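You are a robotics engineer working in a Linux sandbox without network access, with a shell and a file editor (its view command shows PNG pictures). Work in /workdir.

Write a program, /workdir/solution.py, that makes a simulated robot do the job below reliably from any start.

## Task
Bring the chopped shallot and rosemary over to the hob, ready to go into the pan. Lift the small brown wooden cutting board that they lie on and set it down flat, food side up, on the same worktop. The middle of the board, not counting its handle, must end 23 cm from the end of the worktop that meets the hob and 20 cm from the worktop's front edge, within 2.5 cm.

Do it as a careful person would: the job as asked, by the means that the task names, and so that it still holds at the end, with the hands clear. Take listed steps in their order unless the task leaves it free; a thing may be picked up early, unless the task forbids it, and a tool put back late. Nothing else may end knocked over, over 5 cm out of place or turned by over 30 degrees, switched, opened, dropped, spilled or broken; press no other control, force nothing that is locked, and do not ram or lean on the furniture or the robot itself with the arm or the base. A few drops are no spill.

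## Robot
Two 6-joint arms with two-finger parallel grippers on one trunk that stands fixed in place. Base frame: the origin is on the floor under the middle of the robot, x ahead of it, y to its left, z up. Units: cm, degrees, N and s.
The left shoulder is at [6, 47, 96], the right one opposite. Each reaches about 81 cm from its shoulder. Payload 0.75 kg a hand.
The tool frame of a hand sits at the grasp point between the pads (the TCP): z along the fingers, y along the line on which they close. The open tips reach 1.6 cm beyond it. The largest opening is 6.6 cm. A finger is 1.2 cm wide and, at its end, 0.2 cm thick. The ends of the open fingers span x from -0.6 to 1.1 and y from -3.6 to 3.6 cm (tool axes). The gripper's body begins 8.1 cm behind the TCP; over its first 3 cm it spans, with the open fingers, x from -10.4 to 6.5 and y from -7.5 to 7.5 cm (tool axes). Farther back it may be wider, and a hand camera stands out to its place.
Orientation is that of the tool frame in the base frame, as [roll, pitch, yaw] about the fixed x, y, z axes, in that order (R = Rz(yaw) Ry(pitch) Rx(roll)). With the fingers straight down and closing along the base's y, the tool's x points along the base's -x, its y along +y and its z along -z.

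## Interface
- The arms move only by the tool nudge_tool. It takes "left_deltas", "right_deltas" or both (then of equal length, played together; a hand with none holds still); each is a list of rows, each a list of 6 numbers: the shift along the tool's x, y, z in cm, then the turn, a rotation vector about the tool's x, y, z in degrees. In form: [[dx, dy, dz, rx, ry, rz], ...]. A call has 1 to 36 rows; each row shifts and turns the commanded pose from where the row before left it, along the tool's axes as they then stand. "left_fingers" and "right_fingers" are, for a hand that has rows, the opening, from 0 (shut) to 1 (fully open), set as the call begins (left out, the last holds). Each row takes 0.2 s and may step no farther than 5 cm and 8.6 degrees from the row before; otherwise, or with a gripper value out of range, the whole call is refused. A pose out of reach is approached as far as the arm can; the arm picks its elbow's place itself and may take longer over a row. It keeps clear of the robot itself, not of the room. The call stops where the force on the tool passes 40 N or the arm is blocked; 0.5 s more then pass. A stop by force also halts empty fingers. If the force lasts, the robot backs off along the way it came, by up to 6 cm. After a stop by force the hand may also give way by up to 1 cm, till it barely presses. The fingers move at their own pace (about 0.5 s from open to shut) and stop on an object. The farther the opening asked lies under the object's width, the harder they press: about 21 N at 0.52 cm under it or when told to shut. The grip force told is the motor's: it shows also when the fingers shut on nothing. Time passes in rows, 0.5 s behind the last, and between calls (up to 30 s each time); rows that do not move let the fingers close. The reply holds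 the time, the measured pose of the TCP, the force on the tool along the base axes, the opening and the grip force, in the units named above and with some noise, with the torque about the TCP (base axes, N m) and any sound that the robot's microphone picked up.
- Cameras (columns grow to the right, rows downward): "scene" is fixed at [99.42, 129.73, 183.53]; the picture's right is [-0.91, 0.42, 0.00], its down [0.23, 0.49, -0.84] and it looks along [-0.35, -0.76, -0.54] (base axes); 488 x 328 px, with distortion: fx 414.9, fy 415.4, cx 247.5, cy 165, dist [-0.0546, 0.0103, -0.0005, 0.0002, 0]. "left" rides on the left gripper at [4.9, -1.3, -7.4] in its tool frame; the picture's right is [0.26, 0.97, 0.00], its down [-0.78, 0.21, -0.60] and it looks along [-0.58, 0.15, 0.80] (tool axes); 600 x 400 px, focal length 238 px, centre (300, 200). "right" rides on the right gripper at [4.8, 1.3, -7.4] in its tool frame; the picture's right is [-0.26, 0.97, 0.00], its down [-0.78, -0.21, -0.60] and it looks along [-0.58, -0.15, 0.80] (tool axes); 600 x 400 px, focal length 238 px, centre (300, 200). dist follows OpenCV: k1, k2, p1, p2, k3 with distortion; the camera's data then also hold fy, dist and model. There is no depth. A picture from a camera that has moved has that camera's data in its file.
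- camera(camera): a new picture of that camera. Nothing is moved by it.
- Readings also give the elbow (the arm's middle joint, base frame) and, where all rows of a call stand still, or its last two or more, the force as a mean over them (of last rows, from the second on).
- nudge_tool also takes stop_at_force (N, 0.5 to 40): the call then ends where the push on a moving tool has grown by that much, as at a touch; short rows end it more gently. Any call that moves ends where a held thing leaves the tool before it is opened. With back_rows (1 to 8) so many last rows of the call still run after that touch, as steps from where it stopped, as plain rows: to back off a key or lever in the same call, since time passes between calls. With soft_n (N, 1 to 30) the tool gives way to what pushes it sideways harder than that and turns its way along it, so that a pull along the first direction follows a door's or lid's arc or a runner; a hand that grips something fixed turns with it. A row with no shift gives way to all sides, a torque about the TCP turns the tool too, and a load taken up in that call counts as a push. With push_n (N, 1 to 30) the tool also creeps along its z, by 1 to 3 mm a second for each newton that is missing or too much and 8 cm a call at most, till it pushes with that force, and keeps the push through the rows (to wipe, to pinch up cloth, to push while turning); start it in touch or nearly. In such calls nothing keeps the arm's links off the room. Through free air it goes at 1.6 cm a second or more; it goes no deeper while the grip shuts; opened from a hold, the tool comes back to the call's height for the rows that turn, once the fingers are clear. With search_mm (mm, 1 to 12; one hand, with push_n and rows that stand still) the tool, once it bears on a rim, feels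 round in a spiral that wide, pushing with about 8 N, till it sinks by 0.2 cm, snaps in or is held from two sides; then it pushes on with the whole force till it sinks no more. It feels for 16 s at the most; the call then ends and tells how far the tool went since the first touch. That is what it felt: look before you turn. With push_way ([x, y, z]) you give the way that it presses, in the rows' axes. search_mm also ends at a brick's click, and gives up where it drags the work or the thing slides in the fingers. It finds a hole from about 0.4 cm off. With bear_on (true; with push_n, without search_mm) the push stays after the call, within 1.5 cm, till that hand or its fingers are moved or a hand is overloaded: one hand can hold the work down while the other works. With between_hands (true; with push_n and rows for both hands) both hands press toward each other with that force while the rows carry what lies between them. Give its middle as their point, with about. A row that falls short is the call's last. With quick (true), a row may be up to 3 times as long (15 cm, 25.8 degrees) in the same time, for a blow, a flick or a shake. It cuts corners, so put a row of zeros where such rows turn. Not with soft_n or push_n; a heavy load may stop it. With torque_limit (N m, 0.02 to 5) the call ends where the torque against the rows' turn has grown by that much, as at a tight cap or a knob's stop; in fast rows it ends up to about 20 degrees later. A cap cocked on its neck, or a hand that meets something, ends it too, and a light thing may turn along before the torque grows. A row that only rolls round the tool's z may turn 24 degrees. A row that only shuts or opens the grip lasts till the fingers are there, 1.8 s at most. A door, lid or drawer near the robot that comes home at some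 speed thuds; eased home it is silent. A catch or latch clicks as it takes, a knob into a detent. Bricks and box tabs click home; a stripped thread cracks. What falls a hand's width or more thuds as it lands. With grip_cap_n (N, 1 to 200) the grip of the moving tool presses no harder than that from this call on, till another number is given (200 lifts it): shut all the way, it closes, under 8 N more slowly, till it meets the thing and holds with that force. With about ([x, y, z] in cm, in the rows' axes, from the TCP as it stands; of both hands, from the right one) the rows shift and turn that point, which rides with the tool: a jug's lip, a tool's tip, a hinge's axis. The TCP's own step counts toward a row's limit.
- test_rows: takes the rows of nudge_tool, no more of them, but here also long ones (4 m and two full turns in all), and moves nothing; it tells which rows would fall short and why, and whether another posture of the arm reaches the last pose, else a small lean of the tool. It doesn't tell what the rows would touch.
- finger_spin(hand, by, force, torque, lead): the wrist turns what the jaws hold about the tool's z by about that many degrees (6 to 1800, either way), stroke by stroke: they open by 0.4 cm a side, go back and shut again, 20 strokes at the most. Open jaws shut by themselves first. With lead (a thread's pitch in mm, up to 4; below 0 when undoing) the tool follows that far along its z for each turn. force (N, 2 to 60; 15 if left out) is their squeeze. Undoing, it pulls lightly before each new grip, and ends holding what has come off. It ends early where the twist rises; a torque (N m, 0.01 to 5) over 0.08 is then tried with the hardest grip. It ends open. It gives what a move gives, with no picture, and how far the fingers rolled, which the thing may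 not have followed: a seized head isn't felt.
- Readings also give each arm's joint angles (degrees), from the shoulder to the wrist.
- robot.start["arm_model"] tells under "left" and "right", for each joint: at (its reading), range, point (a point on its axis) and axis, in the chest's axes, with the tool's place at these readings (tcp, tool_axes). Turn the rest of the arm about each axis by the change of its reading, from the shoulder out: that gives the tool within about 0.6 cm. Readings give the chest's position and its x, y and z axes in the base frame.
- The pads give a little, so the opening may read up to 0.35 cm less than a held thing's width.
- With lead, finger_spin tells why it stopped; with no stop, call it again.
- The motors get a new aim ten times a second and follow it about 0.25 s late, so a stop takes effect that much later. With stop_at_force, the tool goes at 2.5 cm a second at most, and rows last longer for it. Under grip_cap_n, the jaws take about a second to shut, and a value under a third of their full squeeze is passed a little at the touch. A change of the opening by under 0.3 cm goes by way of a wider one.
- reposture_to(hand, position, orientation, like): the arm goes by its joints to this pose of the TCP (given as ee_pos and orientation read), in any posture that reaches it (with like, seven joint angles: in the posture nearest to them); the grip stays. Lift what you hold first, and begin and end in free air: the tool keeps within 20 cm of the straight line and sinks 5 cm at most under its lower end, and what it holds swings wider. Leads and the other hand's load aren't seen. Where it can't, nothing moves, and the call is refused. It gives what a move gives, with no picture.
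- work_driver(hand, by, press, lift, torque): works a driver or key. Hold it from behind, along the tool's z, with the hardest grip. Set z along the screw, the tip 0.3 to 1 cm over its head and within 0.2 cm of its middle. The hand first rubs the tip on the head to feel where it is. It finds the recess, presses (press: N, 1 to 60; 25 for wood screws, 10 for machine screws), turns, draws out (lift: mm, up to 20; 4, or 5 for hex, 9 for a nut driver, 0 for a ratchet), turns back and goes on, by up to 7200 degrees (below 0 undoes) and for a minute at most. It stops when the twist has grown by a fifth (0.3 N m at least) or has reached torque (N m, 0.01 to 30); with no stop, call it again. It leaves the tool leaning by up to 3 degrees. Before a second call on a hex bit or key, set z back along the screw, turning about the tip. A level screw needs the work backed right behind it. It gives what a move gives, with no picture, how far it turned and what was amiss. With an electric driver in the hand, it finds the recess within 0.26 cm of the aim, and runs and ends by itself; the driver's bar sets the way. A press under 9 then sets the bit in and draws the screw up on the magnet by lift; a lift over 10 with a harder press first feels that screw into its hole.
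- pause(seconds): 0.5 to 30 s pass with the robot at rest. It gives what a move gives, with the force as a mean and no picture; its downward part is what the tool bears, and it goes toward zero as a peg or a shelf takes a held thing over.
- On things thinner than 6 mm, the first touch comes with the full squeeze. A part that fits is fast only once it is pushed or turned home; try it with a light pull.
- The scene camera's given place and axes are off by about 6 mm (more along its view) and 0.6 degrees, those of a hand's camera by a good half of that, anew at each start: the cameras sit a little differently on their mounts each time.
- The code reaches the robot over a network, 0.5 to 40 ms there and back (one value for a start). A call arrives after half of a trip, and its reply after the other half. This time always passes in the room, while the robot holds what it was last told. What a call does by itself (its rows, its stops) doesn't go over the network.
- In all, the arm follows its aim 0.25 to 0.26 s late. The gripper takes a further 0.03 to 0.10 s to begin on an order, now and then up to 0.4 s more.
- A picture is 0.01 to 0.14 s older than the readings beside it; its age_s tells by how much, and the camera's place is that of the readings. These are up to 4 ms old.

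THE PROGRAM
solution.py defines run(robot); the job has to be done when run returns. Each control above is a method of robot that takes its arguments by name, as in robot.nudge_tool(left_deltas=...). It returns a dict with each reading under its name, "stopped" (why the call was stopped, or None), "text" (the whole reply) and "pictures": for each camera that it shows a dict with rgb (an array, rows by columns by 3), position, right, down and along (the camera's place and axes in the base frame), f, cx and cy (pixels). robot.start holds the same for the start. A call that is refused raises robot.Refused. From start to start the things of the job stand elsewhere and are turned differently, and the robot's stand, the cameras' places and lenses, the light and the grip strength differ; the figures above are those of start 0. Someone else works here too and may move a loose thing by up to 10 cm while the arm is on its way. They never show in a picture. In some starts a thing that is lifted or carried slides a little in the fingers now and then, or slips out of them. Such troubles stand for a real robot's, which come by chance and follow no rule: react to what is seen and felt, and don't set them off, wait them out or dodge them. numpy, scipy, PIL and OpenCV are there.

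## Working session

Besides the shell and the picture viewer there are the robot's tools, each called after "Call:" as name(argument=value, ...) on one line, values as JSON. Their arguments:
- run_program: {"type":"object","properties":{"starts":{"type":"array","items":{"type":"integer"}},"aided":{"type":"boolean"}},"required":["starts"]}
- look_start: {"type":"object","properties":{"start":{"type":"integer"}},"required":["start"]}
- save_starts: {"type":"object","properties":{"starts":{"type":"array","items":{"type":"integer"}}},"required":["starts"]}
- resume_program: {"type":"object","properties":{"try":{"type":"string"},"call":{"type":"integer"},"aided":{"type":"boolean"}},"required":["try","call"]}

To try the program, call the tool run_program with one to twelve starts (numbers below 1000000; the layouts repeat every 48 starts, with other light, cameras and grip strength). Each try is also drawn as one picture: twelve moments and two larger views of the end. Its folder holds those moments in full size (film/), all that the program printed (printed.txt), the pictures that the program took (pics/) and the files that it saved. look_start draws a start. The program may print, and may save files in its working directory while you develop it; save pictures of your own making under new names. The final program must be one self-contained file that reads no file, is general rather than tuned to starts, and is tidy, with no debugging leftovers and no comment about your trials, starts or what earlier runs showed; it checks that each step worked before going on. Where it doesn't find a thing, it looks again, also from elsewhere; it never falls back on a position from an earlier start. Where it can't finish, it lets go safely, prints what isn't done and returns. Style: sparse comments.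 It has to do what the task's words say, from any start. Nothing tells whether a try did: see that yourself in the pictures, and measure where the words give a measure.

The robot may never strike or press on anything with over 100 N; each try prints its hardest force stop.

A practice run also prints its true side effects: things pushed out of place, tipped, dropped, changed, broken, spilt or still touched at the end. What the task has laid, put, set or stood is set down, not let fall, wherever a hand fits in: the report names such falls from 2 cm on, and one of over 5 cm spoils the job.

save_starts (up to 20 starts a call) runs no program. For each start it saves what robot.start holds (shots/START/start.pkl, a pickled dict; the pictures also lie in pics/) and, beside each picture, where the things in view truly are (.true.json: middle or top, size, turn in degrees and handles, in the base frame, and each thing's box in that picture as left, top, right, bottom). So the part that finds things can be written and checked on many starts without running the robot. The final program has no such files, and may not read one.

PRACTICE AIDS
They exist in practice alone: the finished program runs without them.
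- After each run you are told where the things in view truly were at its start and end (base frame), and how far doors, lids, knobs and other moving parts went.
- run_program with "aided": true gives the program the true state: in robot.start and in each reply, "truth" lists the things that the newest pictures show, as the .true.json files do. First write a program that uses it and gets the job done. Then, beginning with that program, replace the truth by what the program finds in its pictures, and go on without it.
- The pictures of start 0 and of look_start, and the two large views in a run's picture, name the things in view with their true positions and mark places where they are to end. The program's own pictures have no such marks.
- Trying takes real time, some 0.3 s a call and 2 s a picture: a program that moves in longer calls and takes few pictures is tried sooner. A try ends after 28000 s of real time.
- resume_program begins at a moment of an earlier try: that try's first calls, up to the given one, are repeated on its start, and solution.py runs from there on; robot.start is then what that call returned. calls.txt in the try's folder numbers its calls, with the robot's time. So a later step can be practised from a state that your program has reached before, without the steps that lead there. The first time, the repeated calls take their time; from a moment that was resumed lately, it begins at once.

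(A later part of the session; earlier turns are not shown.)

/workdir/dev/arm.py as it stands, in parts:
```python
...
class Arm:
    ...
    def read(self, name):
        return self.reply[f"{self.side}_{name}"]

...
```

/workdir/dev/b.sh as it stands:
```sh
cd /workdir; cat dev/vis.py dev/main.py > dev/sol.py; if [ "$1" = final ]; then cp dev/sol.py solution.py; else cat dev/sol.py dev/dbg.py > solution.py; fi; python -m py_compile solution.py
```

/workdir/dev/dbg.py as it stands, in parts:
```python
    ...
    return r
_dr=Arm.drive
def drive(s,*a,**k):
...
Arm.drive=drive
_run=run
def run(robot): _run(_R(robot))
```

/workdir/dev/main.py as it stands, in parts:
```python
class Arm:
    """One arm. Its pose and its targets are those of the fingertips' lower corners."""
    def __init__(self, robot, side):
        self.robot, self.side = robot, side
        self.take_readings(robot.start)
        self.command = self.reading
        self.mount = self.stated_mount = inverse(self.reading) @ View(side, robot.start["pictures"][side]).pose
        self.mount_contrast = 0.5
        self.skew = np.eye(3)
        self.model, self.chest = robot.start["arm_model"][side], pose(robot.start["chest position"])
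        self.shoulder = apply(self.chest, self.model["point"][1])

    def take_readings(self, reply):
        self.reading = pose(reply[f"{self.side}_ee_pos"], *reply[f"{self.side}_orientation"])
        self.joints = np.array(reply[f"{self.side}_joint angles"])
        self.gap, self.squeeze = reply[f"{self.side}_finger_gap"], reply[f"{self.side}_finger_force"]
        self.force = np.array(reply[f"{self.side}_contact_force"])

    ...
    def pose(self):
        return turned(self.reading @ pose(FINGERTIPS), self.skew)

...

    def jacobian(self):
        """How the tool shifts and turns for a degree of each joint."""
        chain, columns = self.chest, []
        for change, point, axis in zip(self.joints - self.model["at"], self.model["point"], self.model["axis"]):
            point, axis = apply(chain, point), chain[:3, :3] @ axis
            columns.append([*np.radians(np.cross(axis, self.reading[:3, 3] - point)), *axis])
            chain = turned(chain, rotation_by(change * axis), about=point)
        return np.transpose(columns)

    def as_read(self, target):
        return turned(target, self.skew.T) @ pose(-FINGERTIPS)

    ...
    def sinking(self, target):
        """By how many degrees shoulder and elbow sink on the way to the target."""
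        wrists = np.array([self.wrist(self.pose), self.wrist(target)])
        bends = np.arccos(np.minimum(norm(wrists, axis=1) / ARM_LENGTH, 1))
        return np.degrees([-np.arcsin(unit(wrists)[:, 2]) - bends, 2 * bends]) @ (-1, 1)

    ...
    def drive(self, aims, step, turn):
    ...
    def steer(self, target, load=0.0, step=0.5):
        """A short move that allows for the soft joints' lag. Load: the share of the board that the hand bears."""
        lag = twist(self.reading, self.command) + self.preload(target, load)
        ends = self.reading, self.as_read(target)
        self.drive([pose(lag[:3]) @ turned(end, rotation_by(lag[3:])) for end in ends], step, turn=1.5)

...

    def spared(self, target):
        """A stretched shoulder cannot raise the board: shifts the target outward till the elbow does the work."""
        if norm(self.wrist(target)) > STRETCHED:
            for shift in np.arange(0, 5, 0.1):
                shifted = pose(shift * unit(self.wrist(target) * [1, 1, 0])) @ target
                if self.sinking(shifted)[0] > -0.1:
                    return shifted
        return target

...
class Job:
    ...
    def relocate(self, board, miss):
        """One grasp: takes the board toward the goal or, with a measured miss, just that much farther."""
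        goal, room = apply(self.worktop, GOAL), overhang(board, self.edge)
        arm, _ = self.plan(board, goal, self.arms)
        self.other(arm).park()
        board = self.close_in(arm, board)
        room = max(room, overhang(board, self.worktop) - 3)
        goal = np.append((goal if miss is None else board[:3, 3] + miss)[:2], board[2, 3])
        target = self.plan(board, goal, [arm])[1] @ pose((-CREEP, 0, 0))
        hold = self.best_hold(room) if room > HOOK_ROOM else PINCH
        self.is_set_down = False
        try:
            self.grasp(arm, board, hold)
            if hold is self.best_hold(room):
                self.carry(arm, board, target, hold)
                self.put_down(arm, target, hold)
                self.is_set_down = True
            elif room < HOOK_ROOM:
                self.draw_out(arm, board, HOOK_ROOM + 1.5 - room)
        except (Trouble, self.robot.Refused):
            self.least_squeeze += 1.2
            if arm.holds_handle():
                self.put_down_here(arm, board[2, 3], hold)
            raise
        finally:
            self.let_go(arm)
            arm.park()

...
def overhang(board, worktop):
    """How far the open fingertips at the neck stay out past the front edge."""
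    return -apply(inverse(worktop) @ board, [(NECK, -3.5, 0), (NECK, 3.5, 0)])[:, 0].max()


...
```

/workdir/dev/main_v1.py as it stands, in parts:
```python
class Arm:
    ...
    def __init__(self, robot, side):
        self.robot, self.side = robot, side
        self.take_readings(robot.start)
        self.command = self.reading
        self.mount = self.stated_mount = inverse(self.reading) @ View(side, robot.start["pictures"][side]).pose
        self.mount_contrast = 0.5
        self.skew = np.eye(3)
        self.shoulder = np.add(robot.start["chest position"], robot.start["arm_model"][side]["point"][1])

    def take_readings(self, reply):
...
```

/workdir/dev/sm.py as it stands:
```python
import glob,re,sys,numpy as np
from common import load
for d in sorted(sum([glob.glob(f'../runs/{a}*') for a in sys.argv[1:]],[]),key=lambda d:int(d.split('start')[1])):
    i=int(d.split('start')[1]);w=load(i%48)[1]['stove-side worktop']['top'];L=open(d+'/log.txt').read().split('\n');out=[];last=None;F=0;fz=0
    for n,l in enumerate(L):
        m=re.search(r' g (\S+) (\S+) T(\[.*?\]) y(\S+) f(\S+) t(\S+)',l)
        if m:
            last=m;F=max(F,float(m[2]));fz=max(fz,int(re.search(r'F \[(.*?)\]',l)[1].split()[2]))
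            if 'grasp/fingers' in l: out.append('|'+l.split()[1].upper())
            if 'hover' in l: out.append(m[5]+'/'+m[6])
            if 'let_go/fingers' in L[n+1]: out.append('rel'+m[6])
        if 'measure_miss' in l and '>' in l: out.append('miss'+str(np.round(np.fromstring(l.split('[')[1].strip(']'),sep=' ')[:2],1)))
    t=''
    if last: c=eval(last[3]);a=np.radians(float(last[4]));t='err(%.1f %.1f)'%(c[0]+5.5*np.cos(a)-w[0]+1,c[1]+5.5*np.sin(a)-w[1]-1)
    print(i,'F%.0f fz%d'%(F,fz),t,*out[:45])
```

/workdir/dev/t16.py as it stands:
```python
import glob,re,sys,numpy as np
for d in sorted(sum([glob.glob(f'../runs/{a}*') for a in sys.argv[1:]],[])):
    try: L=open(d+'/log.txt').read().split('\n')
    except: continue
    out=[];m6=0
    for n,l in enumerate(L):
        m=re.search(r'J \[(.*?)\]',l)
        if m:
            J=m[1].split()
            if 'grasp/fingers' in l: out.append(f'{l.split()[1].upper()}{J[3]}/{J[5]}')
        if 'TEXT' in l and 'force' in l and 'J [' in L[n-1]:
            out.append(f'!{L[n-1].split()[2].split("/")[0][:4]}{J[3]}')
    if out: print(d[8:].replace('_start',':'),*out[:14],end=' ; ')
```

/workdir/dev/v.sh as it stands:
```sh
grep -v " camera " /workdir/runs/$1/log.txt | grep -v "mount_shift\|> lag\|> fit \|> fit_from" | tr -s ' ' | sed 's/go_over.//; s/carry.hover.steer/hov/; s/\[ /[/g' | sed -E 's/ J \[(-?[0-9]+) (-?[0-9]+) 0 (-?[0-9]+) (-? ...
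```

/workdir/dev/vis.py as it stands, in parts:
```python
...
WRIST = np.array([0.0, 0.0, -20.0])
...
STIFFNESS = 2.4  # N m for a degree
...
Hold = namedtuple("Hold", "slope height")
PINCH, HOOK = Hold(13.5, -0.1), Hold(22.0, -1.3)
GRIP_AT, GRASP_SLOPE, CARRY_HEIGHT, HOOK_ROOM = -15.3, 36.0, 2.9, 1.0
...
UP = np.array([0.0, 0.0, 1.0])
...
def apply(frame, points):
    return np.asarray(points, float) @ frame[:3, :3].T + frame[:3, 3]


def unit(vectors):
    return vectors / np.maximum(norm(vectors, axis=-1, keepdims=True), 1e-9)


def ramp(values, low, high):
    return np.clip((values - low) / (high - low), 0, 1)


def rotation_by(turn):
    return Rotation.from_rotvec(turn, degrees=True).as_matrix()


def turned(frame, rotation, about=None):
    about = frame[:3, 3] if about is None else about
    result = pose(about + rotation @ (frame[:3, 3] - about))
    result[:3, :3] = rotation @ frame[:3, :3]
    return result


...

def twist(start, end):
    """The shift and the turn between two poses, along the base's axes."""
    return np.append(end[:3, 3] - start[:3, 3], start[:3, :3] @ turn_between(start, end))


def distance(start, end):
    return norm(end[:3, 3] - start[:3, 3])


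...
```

Call:
run_program(starts=[82,81,85,93], aided=true)

```text
start 82: the program ran to its end; ended at 146 s after 99 calls; force stops 1, the hardest at 40 N; side effects: none; picture: runs/032_start82/film.png
truly, at the start (base frame, cm): small cutting board middle [55.1, 12.6, 92.2], turned 0.0 degrees; stove-side worktop top [51.0, -13.0, 91.4], turned -90.0 degrees; nylon spatula middle [64.2, 58.1, 91.9], turned -76.0 degrees; roast potato piece middle [35.5, -45.5, 93.4], turned -84.0 degrees; roast potato piece middle [39.7, -44.3, 93.6], turned -90.0 degrees; roast potato piece middle [37.2, -45.9, 93.6], turned -33.0 degrees; roast potato piece middle [38.6, -46.4, 93.2], turned -89.0 degrees; roast potato piece middle [34.4, -48.1, 93.5], turned -90.0 degrees; roast potato piece middle [36.7, -47.6, 93.4], turned -89.0 degrees; cutlery drawer middle [52.3, -9.2, 77.5], slid to 0.0 (shut 0.0, open 42.0); trivet middle [66.0, 92.0, 92.3], turned -90.0 degrees; roast potato piece middle [38.5, -49.0, 93.6], turned -90.0 degrees; baking top drawer middle [52.2, 49.0, 77.4], slid to 0.0 (shut 0.0, open 42.0); roast potato piece middle [36.0, -50.2, 93.2], turned -90.0 degrees; roast potato piece middle [38.1, -50.6, 93.5], turned -64.0 degrees; roast potato piece middle [41.0, -49.6, 93.4], turned -90.0 degrees
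truly, at the end (base frame, cm): small cutting board middle [45.2, -10.9, 92.2], turned -21.0 degrees; stove-side worktop top [51.0, -13.0, 91.4], turned -90.0 degrees; roast potato piece middle [35.5, -45.5, 93.4], turned -84.0 degrees; roast potato piece middle [37.2, -45.9, 93.6], turned -33.0 degrees; roast potato piece middle [39.7, -44.3, 93.6], turned -90.0 degrees; roast potato piece middle [34.4, -48.1, 93.5], turned -90.0 degrees; roast potato piece middle [41.2, -45.5, 94.2], turned -81.0 degrees; roast potato piece middle [38.6, -46.4, 93.2], turned -89.0 degrees; roast potato piece middle [36.7, -47.6, 93.4], turned -89.0 degrees; roast potato piece middle [42.4, -44.7, 93.3], turned -91.0 degrees; roast potato piece middle [40.8, -46.4, 93.2], turned -90.0 degrees; roast potato piece middle [38.5, -49.0, 93.6], turned -90.0 degrees; roast potato piece middle [42.3, -47.8, 93.4], turned -90.0 degrees; roast potato piece middle [41.4, -50.0, 95.2], turned -87.0 degrees; roast potato piece middle [45.3, -46.0, 93.5], turned -89.0 degrees; roast potato piece middle [47.8, -44.6, 93.2], turned -90.0 degrees
truly, parts that move: cutlery drawer slides from 0 (shut) to 420 (open) mm: 0 at the start, 0 to 0 on the way, 0 at the end; baking top drawer slides from 0 (shut) to 420 (open) mm: 0 at the start, 0 to 0 on the way, 0 at the end
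The board lies by the hob, 0.8 cm from the asked place.

start 81: the program ran to its end; ended at 283 s after 181 calls; force stops 1, the hardest at 40 N; side effects: none; picture: runs/032_start81/film.png
truly, at the start (base frame, cm): small cutting board middle [64.4, 19.1, 92.2], turned 0.0 degrees; stove-side worktop top [61.0, -23.0, 91.4], turned -90.0 degrees
truly, at the end (base frame, cm): small cutting board middle [55.7, -19.5, 92.2], turned -30.0 degrees; stove-side worktop top [61.0, -23.0, 91.4], turned -90.0 degrees; roast potato piece middle [45.5, -55.5, 93.4], turned -84.0 degrees; roast potato piece middle [47.2, -55.9, 93.6], turned -33.0 degrees; roast potato piece middle [49.7, -54.3, 93.6], turned -90.0 degrees; roast potato piece middle [44.4, -58.1, 93.5], turned -90.0 degrees; roast potato piece middle [51.2, -55.4, 94.2], turned -81.0 degrees; roast potato piece middle [48.6, -56.4, 93.2], turned -89.0 degrees; roast potato piece middle [46.7, -57.6, 93.4], turned -89.0 degrees; roast potato piece middle [52.4, -54.7, 93.3], turned -91.0 degrees; roast potato piece middle [50.8, -56.4, 93.2], turned -90.0 degrees; roast potato piece middle [48.5, -59.0, 93.6], turned -90.0 degrees; roast potato piece middle [46.0, -60.2, 93.2], turned -90.0 degrees; roast potato piece middle [52.4, -57.8, 93.4], turned -90.0 degrees; roast potato piece middle [55.3, -56.0, 93.5], turned -89.0 degrees; roast potato piece middle [48.1, -60.6, 93.5], turned -64.0 degrees
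truly, parts that move: cutlery drawer slides from 0 (shut) to 420 (open) mm: 0 at the start, 0 to 0 on the way, 0 at the end; baking top drawer slides from 0 (shut) to 420 (open) mm: 0 at the start, 0 to 0 on the way, 0 at the end; dial turns from 0 (shut) to 355 (open) degrees: 0 at the start, 0 to 0 on the way, 0 at the end
Looking again: the board sags in the fingers.
Looking again: the left arm was stopped (stopped in row 4 (left hand): the force on the tool passed its limit at 40 N (the readings are from after the stop); the commanded pose is now the measured one).
The board lies by the hob, 0.9 cm from the asked place.

start 85: the program ran to its end; ended at 235 s after 157 calls; force stops 0; side effects: none; picture: runs/032_start85/film.png
truly, at the start (base frame, cm): small cutting board middle [58.3, 15.8, 92.2], turned 0.0 degrees; stove-side worktop top [56.0, -18.0, 91.4], turned -90.0 degrees; nylon spatula middle [69.2, 53.2, 91.9], turned -76.0 degrees; trivet middle [71.0, 87.0, 92.3], turned -90.0 degrees
truly, at the end (base frame, cm): small cutting board middle [49.4, -14.9, 92.2], turned -26.0 degrees; stove-side worktop top [56.0, -18.0, 91.4], turned -90.0 degrees; roast potato piece middle [40.5, -50.5, 93.4], turned -84.0 degrees; roast potato piece middle [42.2, -50.9, 93.6], turned -33.0 degrees; roast potato piece middle [44.7, -49.3, 93.6], turned -90.0 degrees; roast potato piece middle [39.4, -53.1, 93.5], turned -90.0 degrees; roast potato piece middle [46.2, -50.4, 94.2], turned -81.0 degrees; roast potato piece middle [43.6, -51.4, 93.2], turned -89.0 degrees; roast potato piece middle [41.7, -52.6, 93.4], turned -89.0 degrees; roast potato piece middle [47.4, -49.7, 93.3], turned -91.0 degrees; roast potato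 piece middle [45.8, -51.4, 93.2], turned -90.0 degrees; roast potato piece middle [43.5, -54.0, 93.6], turned -90.0 degrees; roast potato piece middle [41.0, -55.2, 93.2], turned -90.0 degrees; roast potato piece middle [47.4, -52.8, 93.4], turned -90.0 degrees; roast potato piece middle [50.3, -51.0, 93.5], turned -89.0 degrees; roast potato piece middle [43.1, -55.6, 93.5], turned -64.0 degrees
truly, parts that move: baking top drawer slides from 0 (shut) to 420 (open) mm: 0 at the start, 0 to 0 on the way, 0 at the end; cutlery drawer slides from 0 (shut) to 420 (open) mm: 0 at the start, 0 to 0 on the way, 0 at the end
The board lies by the hob, 1.0 cm from the asked place.

start 93: the program ran to its end; ended at 113 s after 77 calls; force stops 0; side effects: none; picture: runs/032_start93/film.png
truly, at the start (base frame, cm): small cutting board middle [62.0, 26.8, 92.2], turned 0.0 degrees; stove-side worktop top [61.0, -13.0, 91.4], turned -90.0 degrees
truly, at the end (base frame, cm): small cutting board middle [54.6, -7.9, 92.2], turned -26.0 degrees; stove-side worktop top [61.0, -13.0, 91.4], turned -90.0 degrees; roast potato piece middle [45.5, -45.5, 93.4], turned -84.0 degrees; roast potato piece middle [47.2, -45.9, 93.6], turned -33.0 degrees; roast potato piece middle [44.4, -48.1, 93.5], turned -90.0 degrees; roast potato piece middle [49.7, -44.3, 93.6], turned -90.0 degrees; roast potato piece middle [46.7, -47.6, 93.4], turned -89.0 degrees; roast potato piece middle [48.6, -46.4, 93.2], turned -89.0 degrees; roast potato piece middle [51.2, -45.4, 94.2], turned -81.0 degrees; roast potato piece middle [52.4, -44.7, 93.3], turned -91.0 degrees; roast potato piece middle [46.0, -50.2, 93.2], turned -90.0 degrees; roast potato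 piece middle [50.8, -46.4, 93.2], turned -90.0 degrees; roast potato piece middle [48.5, -49.0, 93.6], turned -90.0 degrees; roast potato piece middle [48.1, -50.6, 93.5], turned -64.0 degrees; roast potato piece middle [51.4, -50.0, 95.2], turned -87.0 degrees; roast potato piece middle [52.4, -47.8, 93.4], turned -90.0 degrees
truly, parts that move: baking top drawer slides from 0 (shut) to 420 (open) mm: 0 at the start, 0 to 0 on the way, 0 at the end; cutlery drawer slides from 0 (shut) to 420 (open) mm: 0 at the start, 0 to 0 on the way, 0 at the end
The board lies by the hob, 1.6 cm from the asked place.
```

```bash
cd /workdir/dev && python sm.py 032 | cut -c1-420; python t16.py 032; grep -h "FAKE\|> track" ../runs/032*/log.txt | awk '{printf "%s ", $NF}'
```

```text
81 F21 fz12 err(0.5 -0.2) |L |L |L 3.9/4.7 3.6/5.5 3.7/4.2 3.6/4.7 3.4/4.3 0.0/3.7 miss[-0.7 -0.6] |L miss[-1.9  0.4] |R |R 2.9/6.9 4.3/6.3 3.6/4.7 3.8/4.1 miss[-0.7  0.5]
82 F18 fz16 err(0.3 -0.9) |L |L |L 3.4/6.9 4.4/5.6 3.6/4.4 4.0/4.3 4.0/4.3 4.0/4.4 miss[-0.5  0.7]
85 F21 fz13 err(-0.7 -0.3) |L |L |L 2.7/8.5 4.0/7.1 3.6/5.0 3.5/4.6 4.2/4.4 3.9/4.2 3.6/4.3 4.0/4.3 miss[1.9 1.2] |R miss[8.1 1.8] |R 2.5/6.8 4.6/5.7 3.2/4.6 miss[0.6 0.8]
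93 F20 fz14 err(-0.5 1.7) |L |L 2.5/8.2 3.9/6.3 4.1/4.5 3.9/4.2 4.2/4.4 4.2/4.3 3.8/4.3 2.5/4.0 miss[ 0.2 -1.6]
032:81 L101/34 L119/43 L126/48 L45/35 !draw41 R69/80 R92/82 ; 032:82 L106/44 L117/51 L124/58 !let_75 ; 032:85 L106/40 L119/48 L124/52 R88/76 R98/78 ; 032:93 L118/26 L144/44 ; 131.40239389516776 0.77 0.64 0.81 0.62 0.79 0.64 0.81 0.48 0.82 0.57 0.85 0.66 192.96173533874796 0.80 0.62 0.81 0.63 0.81 0.64 237.40393079143152 0.77 0.66 0.84 0.69 0.86 0.68 0.80 0.57 0.83 0.62 32.70698350257147 0.78 0.68 0.83 0.65 
```

```bash
cd /workdir/dev && sh v.sh 032_start82 | grep "draw_out\|grasp/fingers\|find_board\|find_edge\|> find_work\|> close_in" | sed 's/ J[0-9-].*//' | cut -c1-130 | head -18;  sh v.sh 032_start82 | grep -B5 -A3 TEXT | sed 's/ J[0-9-].*//' | cut -c1-130; sh v.sh 032_start81 | grep -B4 -A1 "TEXT stop" | cut -c1-150
```

```text
 > find_board [60.8 12.5 93.1][0. 0. -0.2]
 > find_edge [30. 12.7 91.4][0. 0. -0.5]
 > find_worktop [30.8 -34.6 91.4][0. 0. -0.5]
 > find_board [60.8 12.5 93.1][0. 0. -0.3]
 > close_in [60.8 14.8 92.4][0. 0. 2.7]
21 l grasp/fingers [45.5 14.2 90.9][-3.1 38.1 0.3] F [-3 -2 9] g 4.4 17.5 T[55.5, 12.7, 92.2] y-1.0 f0.0 t0.0
22 l draw_out/steer [46. 13.5 92.1][-4.7 38.5 0.2] F [0 1 -13] g 4.41 15.3 T[56.0, 12.3, 93.0] y0.0 f0.0 t1.5
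23 l draw_out/steer [40.7 14.6 91.4][-2.6 39.2 1.4] F [11 -14 -10] g 4.38 15.8 T[50.8, 13.1, 92.6] y-1.0 f0.0 t0.6
24 l draw_out/steer [35.9 14.3 91.4][-2. 38.7 1.8] F [9 -13 -9] g 4.38 15.0 T[46.1, 12.8, 92.5] y-1.0 f0.0 t0.6
25 l draw_out/steer [35.8 14.5 90.9][-1.9 38.3 1.8] F [-3 1 13] g 4.38 15.9 T[45.9, 12.9, 92.2] y-1.0 f0.0 t0.0
 > find_board [51.9 12.5 93.1][0. 0. -1.2]
 > close_in [51.4 15.1 92.4][0. 0. 2.2]
43 l grasp/fingers [36.2 14.5 90.8][-2.2 38.1 0.4] F [-4 2 13] g 4.38 15.3 T[46.3, 12.9, 92.2] y-1.0 f0.0 t0.0
44 l draw_out/steer [36.4 13.9 91.9][-4.3 39.2 -0.2] F [0 0 -14] g 4.4 16.5 T[46.5, 12.6, 93.0] y0.0 f0.0 t1.4
45 l draw_out/steer [31.4 15.2 91.3][-1.7 39.4 1.6] F [6 -15 -9] g 4.39 15.7 T[41.6, 13.6, 92.5] y-1.0 f0.0 t0.6
46 l draw_out/steer [26.6 14.6 91.5][-1.2 38.9 1.7] F [5 -13 -10] g 4.39 15.4 T[36.8, 12.9, 92.7] y-1.0 f0.0 t0.9
47 l draw_out/steer [26.5 14.9 90.9][-1.1 38. 1.5] F [-5 0 16] g 4.4 16.2 T[36.6, 13.2, 92.2] y-2.0 f0.0 t0.0
 > find_board [42.2 13.2 93.1][0. 0. -1.]
87 l put_down/steer [35.9 -6.2 91. ][-2. 42.6 -20.6] F [-8 19 -1] g 4.21 15.8 T[44.9, -10.9, 93.4] y-21.0 f0.0 t2.2
88 l put_down/steer [36. -6.3 91. ][-2.2 42.7 -20.6] F [-9 21 0] g 4.21 15.8 T[45.0, -10.9, 93.4] y-21.0 f0.0 t2.2
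89 l put_down/touch_down [36.1 -6.3 91. ][-2.4 42.4 -20.5] F [-7 12 5] g 4.21 15.8 T[45.1, -10.9, 93.4] y-21.0 f0.0 t2.2
90 l put_down/touch_down [36.1 -6.4 91. ][-3.2 42.1 -20.7] F [-4 3 8] g 4.21 16.1 T[45.2, -10.9, 93.4] y-20.0 f0.0 t2.3
91 l let_go/fingers [36.3 -6.4 91. ][-3.1 41.6 -20.3] F [0 -2 1] g 5.85 1.3 T[45.2, -10.9, 92.2] y-21.0 f0.0 t0.0
 TEXT stopped in row 1 (left hand): the force on the tool passed its limit at 40 N (the readings are from after the stop); the com
92 l let_go/fingers [36.3 -6.3 90.9][-3.5 42. -20.3] F [-1 -4 2] g 6.53 0.1 T[45.2, -10.9, 92.2] y-21.0 f0.0 t0.0
93 l let_go/steer [34.9 -6. 92.7][-4.5 41.6 -21.2] F [8 -21 -4] g 6.56 0.1 T[45.2, -10.9, 92.2] y-21.0 f0.0 t0.0
94 l let_go/steer [33.6 -5.6 96.4][-4.4 41.5 -21. ] F [1 1 -9] g 6.56 0.1 T[45.2, -10.9, 92.2] y-21.0 f0.0 t0.0
105 l grasp/touch_down [47.8 -13.3 91.8][-0.5 34. -34.5] F [4 -11 9] g 6.57 0.0 T[56.3, -18.2, 92.2] y-35.0 f0.0 t0.0 J62,53,45,-40,36,51
106 l grasp/fingers [47.7 -13.4 91.8][-0.5 33.7 -34.8] F [2 -10 9] g 4.4 17.5 T[56.5, -18.4, 92.2] y-35.0 f0.0 t0.0 J62,53,45,-41,35,51
107 l draw_out/steer [48.5 -13.7 95.9][-1.2 32.3 -35. ] F [-7 14 -10] g 4.4 17.0 T[57.2, -18.8, 94.9] y-35.0 f0.0 t5.3 J61,53,38,-36,39,45
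108 l draw_out/steer [48.1 -13.5 94.6][-0.9 33.5 -34.8] F [-11 21 -5] g 4.4 16.6 T[56.9, -18.6, 94.0] y-35.0 f0.0 t3.6 J61,53,41,-36,39,46
 TEXT stopped in row 4 (left hand): the force on the tool passed its limit at 40 N (the readings are from after the stop); the commanded pose is now t
109 l put_down_here/put_down/steer [48.5 -14. 92.2][-0.3 34.8 -34.8] F [-15 27 -3] g 4.4 16.9 T[57.3, -19.1, 92.4] y-35.0 f0.0 t0.4 J61,57,36,-35,40,4
```

```bash
cd /workdir/dev && python - <<'EOF'
s=open('main.py').read()
old=s[s.index("    def jacobian(self"):s.index("    def as_read(")]
s=s.replace(old,'')
s=s.replace('''        self.model, self.chest = robot.start["arm_model"][side], pose(robot.start["chest position"])
        self.shoulder = apply(self.chest, self.model["point"][1])
''','''        self.shoulder = np.add(robot.start["chest position"], robot.start["arm_model"][side]["point"][1])
''')
s=s.replace('''        self.joints = np.array(reply[f"{self.side}_joint angles"])
''','''        self.elbow = np.array(reply[f"{self.side}_elbow"])
''')
old=s[s.index("        lag = twist(self.reading, self.command) + "):s.index("    def spared(")]
new='''        command = self.preloaded(target, load)
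        aim = turned(self.as_read(target), command[:3, :3] @ self.reading[:3, :3].T)
        self.drive([command, pose((command - self.reading)[:3, 3]) @ aim], step, turn=1.5)

    def preloaded(self, target, load):
        """The command that takes up the friction of shoulder and elbow (N m) ahead of a move to the target."""
        wrist = apply(self.reading, WRIST)
        axis = unit(np.cross(UP, wrist - self.shoulder))
        torques = np.cross(wrist - [self.shoulder, self.elbow], self.force) @ axis / 100
        to_rise = np.array([(0.095 + 0.06 * load) * self.lever, 2.0 + 1.5 * load])
        to_sink = np.array([-1.7 + 1.8 * load, -1.7 + 1.4 * load])
        needed = to_rise + ramp(self.sinking(target), -0.4, 0.4) * (to_sink - to_rise)
        shoulder_turn, elbow_turn = (torques - needed) / STIFFNESS
        command = turned(self.command, rotation_by(elbow_turn * axis), about=self.elbow)
        return turned(command, rotation_by(shoulder_turn * axis), about=self.shoulder)

'''
s=s.replace(old,new)
s=s.replace("room = max(room, overhang(board, self.worktop) - 3)","room = np.clip(room, overhang(board, self.worktop) - 3, overhang(board, self.worktop) + 3)")
open('main.py','w').write(s)
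v=open('vis.py').read()
old=v[v.index("def twist("):v.index("def distance(")]
v=v.replace(old,'').replace("Hold(22.0, -1.3)","Hold(25.0, -1.3)")
open('vis.py','w').write(v)
d=open('dbg.py').read()
d=d[:d.index("_dr=Arm.drive")]+d[d.index("_run=run"):]
open('dbg.py','w').write(d)
EOF
sh b.sh; sed -n '/^class Job/,$p' main.py | sed -n '/def other/,/^def strain/p'
```

```text
    def other(self, arm):
        return self.right if arm is self.left else self.left

    def plan(self, board, goal, arms):
        """The arm and the resting pose that strain least; if need be, a stop where the other arm takes over."""
        options = []
        for arm, part, turn in product(arms, (1.0, 0.8, 0.6, 0.45, 0.3, 0.2), range(-40, 41, 2)):
            target = pose(blend(board, pose(goal), part)[:3, 3], yaw=angles(self.worktop)[2] + turn)
            first, middle, last = (arm.span(blend(board, target, way)) for way in (0, 0.5, 1))
            if min(middle, last) > 11 and max(first, middle, last) < ARM_LENGTH - 1:
                folding = max(first - STRETCHED - 3.5, 0) * np.clip(first + 1 - min(middle + 0.5, last), 0, 3)
                cost = 3 * strain(first) + 2 * strain(middle) + 2 * strain(last) + 80 * folding
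                cost += 0.04 * turn_between(board, target)[2] ** 2 + 2 * max(abs(turn) - 26, 0) ** 2
                if part < 1:
                    cost += 1000 + 3 * strain(self.other(arm).span(target) + 6)
                options.append((cost, arm, target))
        if not options:
            raise Trouble("the board's handle is out of reach")
        return min(options, key=lambda option: option[0])[1:]

    def close_in(self, arm, board):
        """Comes down behind the neck look by look; the level board tells how the hand truly points."""
        arm.go_over(board @ at_neck(55, 15, 5.5))
        for stand, least_share in ((None, 0.6), (at_neck(45, 8.5, 5), 0.45), (at_neck(GRASP_SLOPE, 4, 3.6), 0.3)):
            if stand is not None:
                arm.travel(board @ stand)
            view = arm.look()
            arm.calibrate(view)
            seen, share = fit_from_hand(view, board) if stand is None else track(view, board)
            if share < least_share:
                raise Trouble("the board is not where it was seen before")
            board = turned(seen, levelling(seen), about=arm.pose[:3, 3])
            arm.skew = levelling(seen) @ arm.skew
        return board

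    def grasp(self, arm, board, hold):
        for height, back in ((2.0, 1.8), (1.0, 0.8), (hold.height + 0.45, 0.2), (hold.height, 0.0)):
            arm.steer(board @ at_neck(GRASP_SLOPE, height, back), step=0.4)
        arm.touch_down(board[2, 3] - THICKNESS + hold.height)
        arm.fingers(0)
        if not arm.holds_handle():
            raise Trouble("the fingers missed the handle")
        self.squeeze = min(self.squeeze, arm.squeeze)

    def best_hold(self, room):
        is_weak = self.squeeze < self.least_squeeze or (self.squeeze < FIRM_SQUEEZE and room > HOOK_ROOM)
        return HOOK if is_weak else PINCH

    def camera_chin(self, arm, board, slope):
        """How far the camera under the hand reaches in over the worktop, and how far below the fingertips."""
        holding = inverse(self.worktop) @ board @ at_neck(slope)
        corners = apply(holding, arm.stated_mount[:3, 3] + CAMERA_CHIN - FINGERTIPS)
        return corners[:, 0].max(), holding[2, 3] - corners[:, 2].min()

    def safe_height(self, arm, board, slope, height):
        inset, depth = self.camera_chin(arm, board, slope)
        return max(height, depth + 0.9) if inset > -1.8 else height

    def carry(self, arm, board, target, hold):
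        """Lifts the board and takes it, low and in short legs, to over the target."""
        gauge, slope = TiltGauge(self.scene(), board), hold.slope
        stops = [pose(np.clip(overhang(board, self.worktop) - 6, 0, 3) * self.worktop[:3, 0]) @ board]
        inset, _ = self.camera_chin(arm, board, slope)
        forward = max(inset + 3, 0) if distance(board, target) > 15 else 0
        for corner in (pose(-forward * self.worktop[:3, 0]) @ stops[0], target):
            start = stops[-1]
            legs = int(np.ceil(distance(start, corner) / 9))
            stops += [blend(start, corner, (leg + 1) / legs) for leg in range(legs)]
        heights = ndimage.maximum_filter1d([self.safe_height(arm, stop, slope, CARRY_HEIGHT) for stop in stops], 3)
        arm.steer(arm.spared(blend(arm.pose, stops[0] @ at_neck(slope, heights[0] + 0.7), 0.6)), load=0.5)
        for stop, height in zip(stops, heights):
            self.hover(arm, gauge, stop @ at_neck(slope, height), hold)

    def hover(self, arm, gauge, target, hold):
        """Moves the held board and trims its tilt till it is level."""
        droop = 0.0
        for _ in range(5):
            arm.steer(arm.spared(target), load=1, step=1.2)
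            if not arm.holds_handle():
                raise Trouble("the board slipped out of the fingers")
            expected = arm.pose @ inverse(at_neck(*hold))
            error = gauge.error(self.scene(), expected)
            droop += error @ expected[:3, 1]
            if droop > 5:
                raise Trouble("the board sags in the fingers")
            arm.skew = rotation_by(np.clip(0.8 * error, -4, 4)) @ arm.skew
            if norm(error[:2]) < 2 and -0.8 < arm.pose[2, 3] - target[2, 3] < 1.0:
                break

    def put_down(self, arm, board, hold):
        """Lowers the far end first, then the neck."""
        for part, load in ((0.2, 0.8), (0.6, 0.5), (1.0, 0.4)):
            slope = hold.slope + part * (GRASP_SLOPE - hold.slope)
            target = board @ at_neck(slope, self.safe_height(arm, board, slope, 1.7 - 1.5 * part))
            if np.sin(np.radians(slope)) > -arm.pose[2, 2]:
                arm.steer(arm.spared(target) if load > 0.5 else target, load)
        lowest = -2.5 if overhang(board, self.worktop) < -1.5 else hold.height
        arm.steer(board @ at_neck(GRASP_SLOPE, PINCH.height), load=0.3)
        arm.touch_down(board[2, 3] - THICKNESS + lowest)

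    def put_down_here(self, arm, top, hold):
        for _ in range(3):
            with suppress(Trouble):
                return self.put_down(arm, lying(arm.pose @ inverse(at_neck(*hold)), top), hold)

    def let_go(self, arm):
        arm.fingers(1)
        backward = -unit(arm.pose[:3, 2] * [1, 1, 0])
        for back, rise in ((1.5, 1.0), (1.5, 3.5)):
            arm.steer(pose(back * backward + rise * UP) @ arm.pose, step=0.8)

    def draw_out(self, arm, board, length):
        """Draws the neck just past the front edge, so that the fingertips can get under the board."""
        legs = int(np.ceil(length / 5))
        for part in np.linspace(0, 1, legs + 1):
            stop = pose(-part * length * self.worktop[:3, 0]) @ board
            arm.steer(stop @ at_neck(GRASP_SLOPE, 0.8), load=0.5)
        arm.steer(stop @ at_neck(GRASP_SLOPE, PINCH.height))

    def relocate(self, board, miss):
        """One grasp: takes the board toward the goal or, with a measured miss, just that much farther."""
        goal, room = apply(self.worktop, GOAL), overhang(board, self.edge)
        arm, _ = self.plan(board, goal, self.arms)
        self.other(arm).park()
        board = self.close_in(arm, board)
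        room = np.clip(room, overhang(board, self.worktop) - 3, overhang(board, self.worktop) + 3)
        goal = np.append((goal if miss is None else board[:3, 3] + miss)[:2], board[2, 3])
        target = self.plan(board, goal, [arm])[1] @ pose((-CREEP, 0, 0))
        hold = self.best_hold(room) if room > HOOK_ROOM else PINCH
        self.is_set_down = False
        try:
            self.grasp(arm, board, hold)
            if hold is self.best_hold(room):
                self.carry(arm, board, target, hold)
                self.put_down(arm, target, hold)
                self.is_set_down = True
            elif room < HOOK_ROOM:
                self.draw_out(arm, board, HOOK_ROOM + 1.5 - room)
        except (Trouble, self.robot.Refused):
            self.least_squeeze += 1.2
            if arm.holds_handle():
                self.put_down_here(arm, board[2, 3], hold)
            raise
        finally:
            self.let_go(arm)
            arm.park()

    def do(self):
        self.edge = self.find_edge(self.find_board())
        self.worktop = self.find_worktop()
        problem = "it could not be lifted"
        for tries_left in range(12, -1, -1):
            board, miss = self.find_board(), None
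            try:
                if norm(board[:3, 3] - apply(self.worktop, GOAL)) < 8:
                    miss = self.measure_miss(board)
                    if self.is_set_down and norm(miss) < (GOOD_MISS if tries_left > 7 else ALLOWED_MISS):
                        return norm(miss)
                    problem = f"the board lies {norm(miss):.1f} cm off its place"
                if tries_left:
                    self.relocate(board, miss)
            except Trouble as trouble:
                problem = str(trouble)
                print(f"Looking again: {problem}.")
        raise Trouble(problem)


def strain(span):
```

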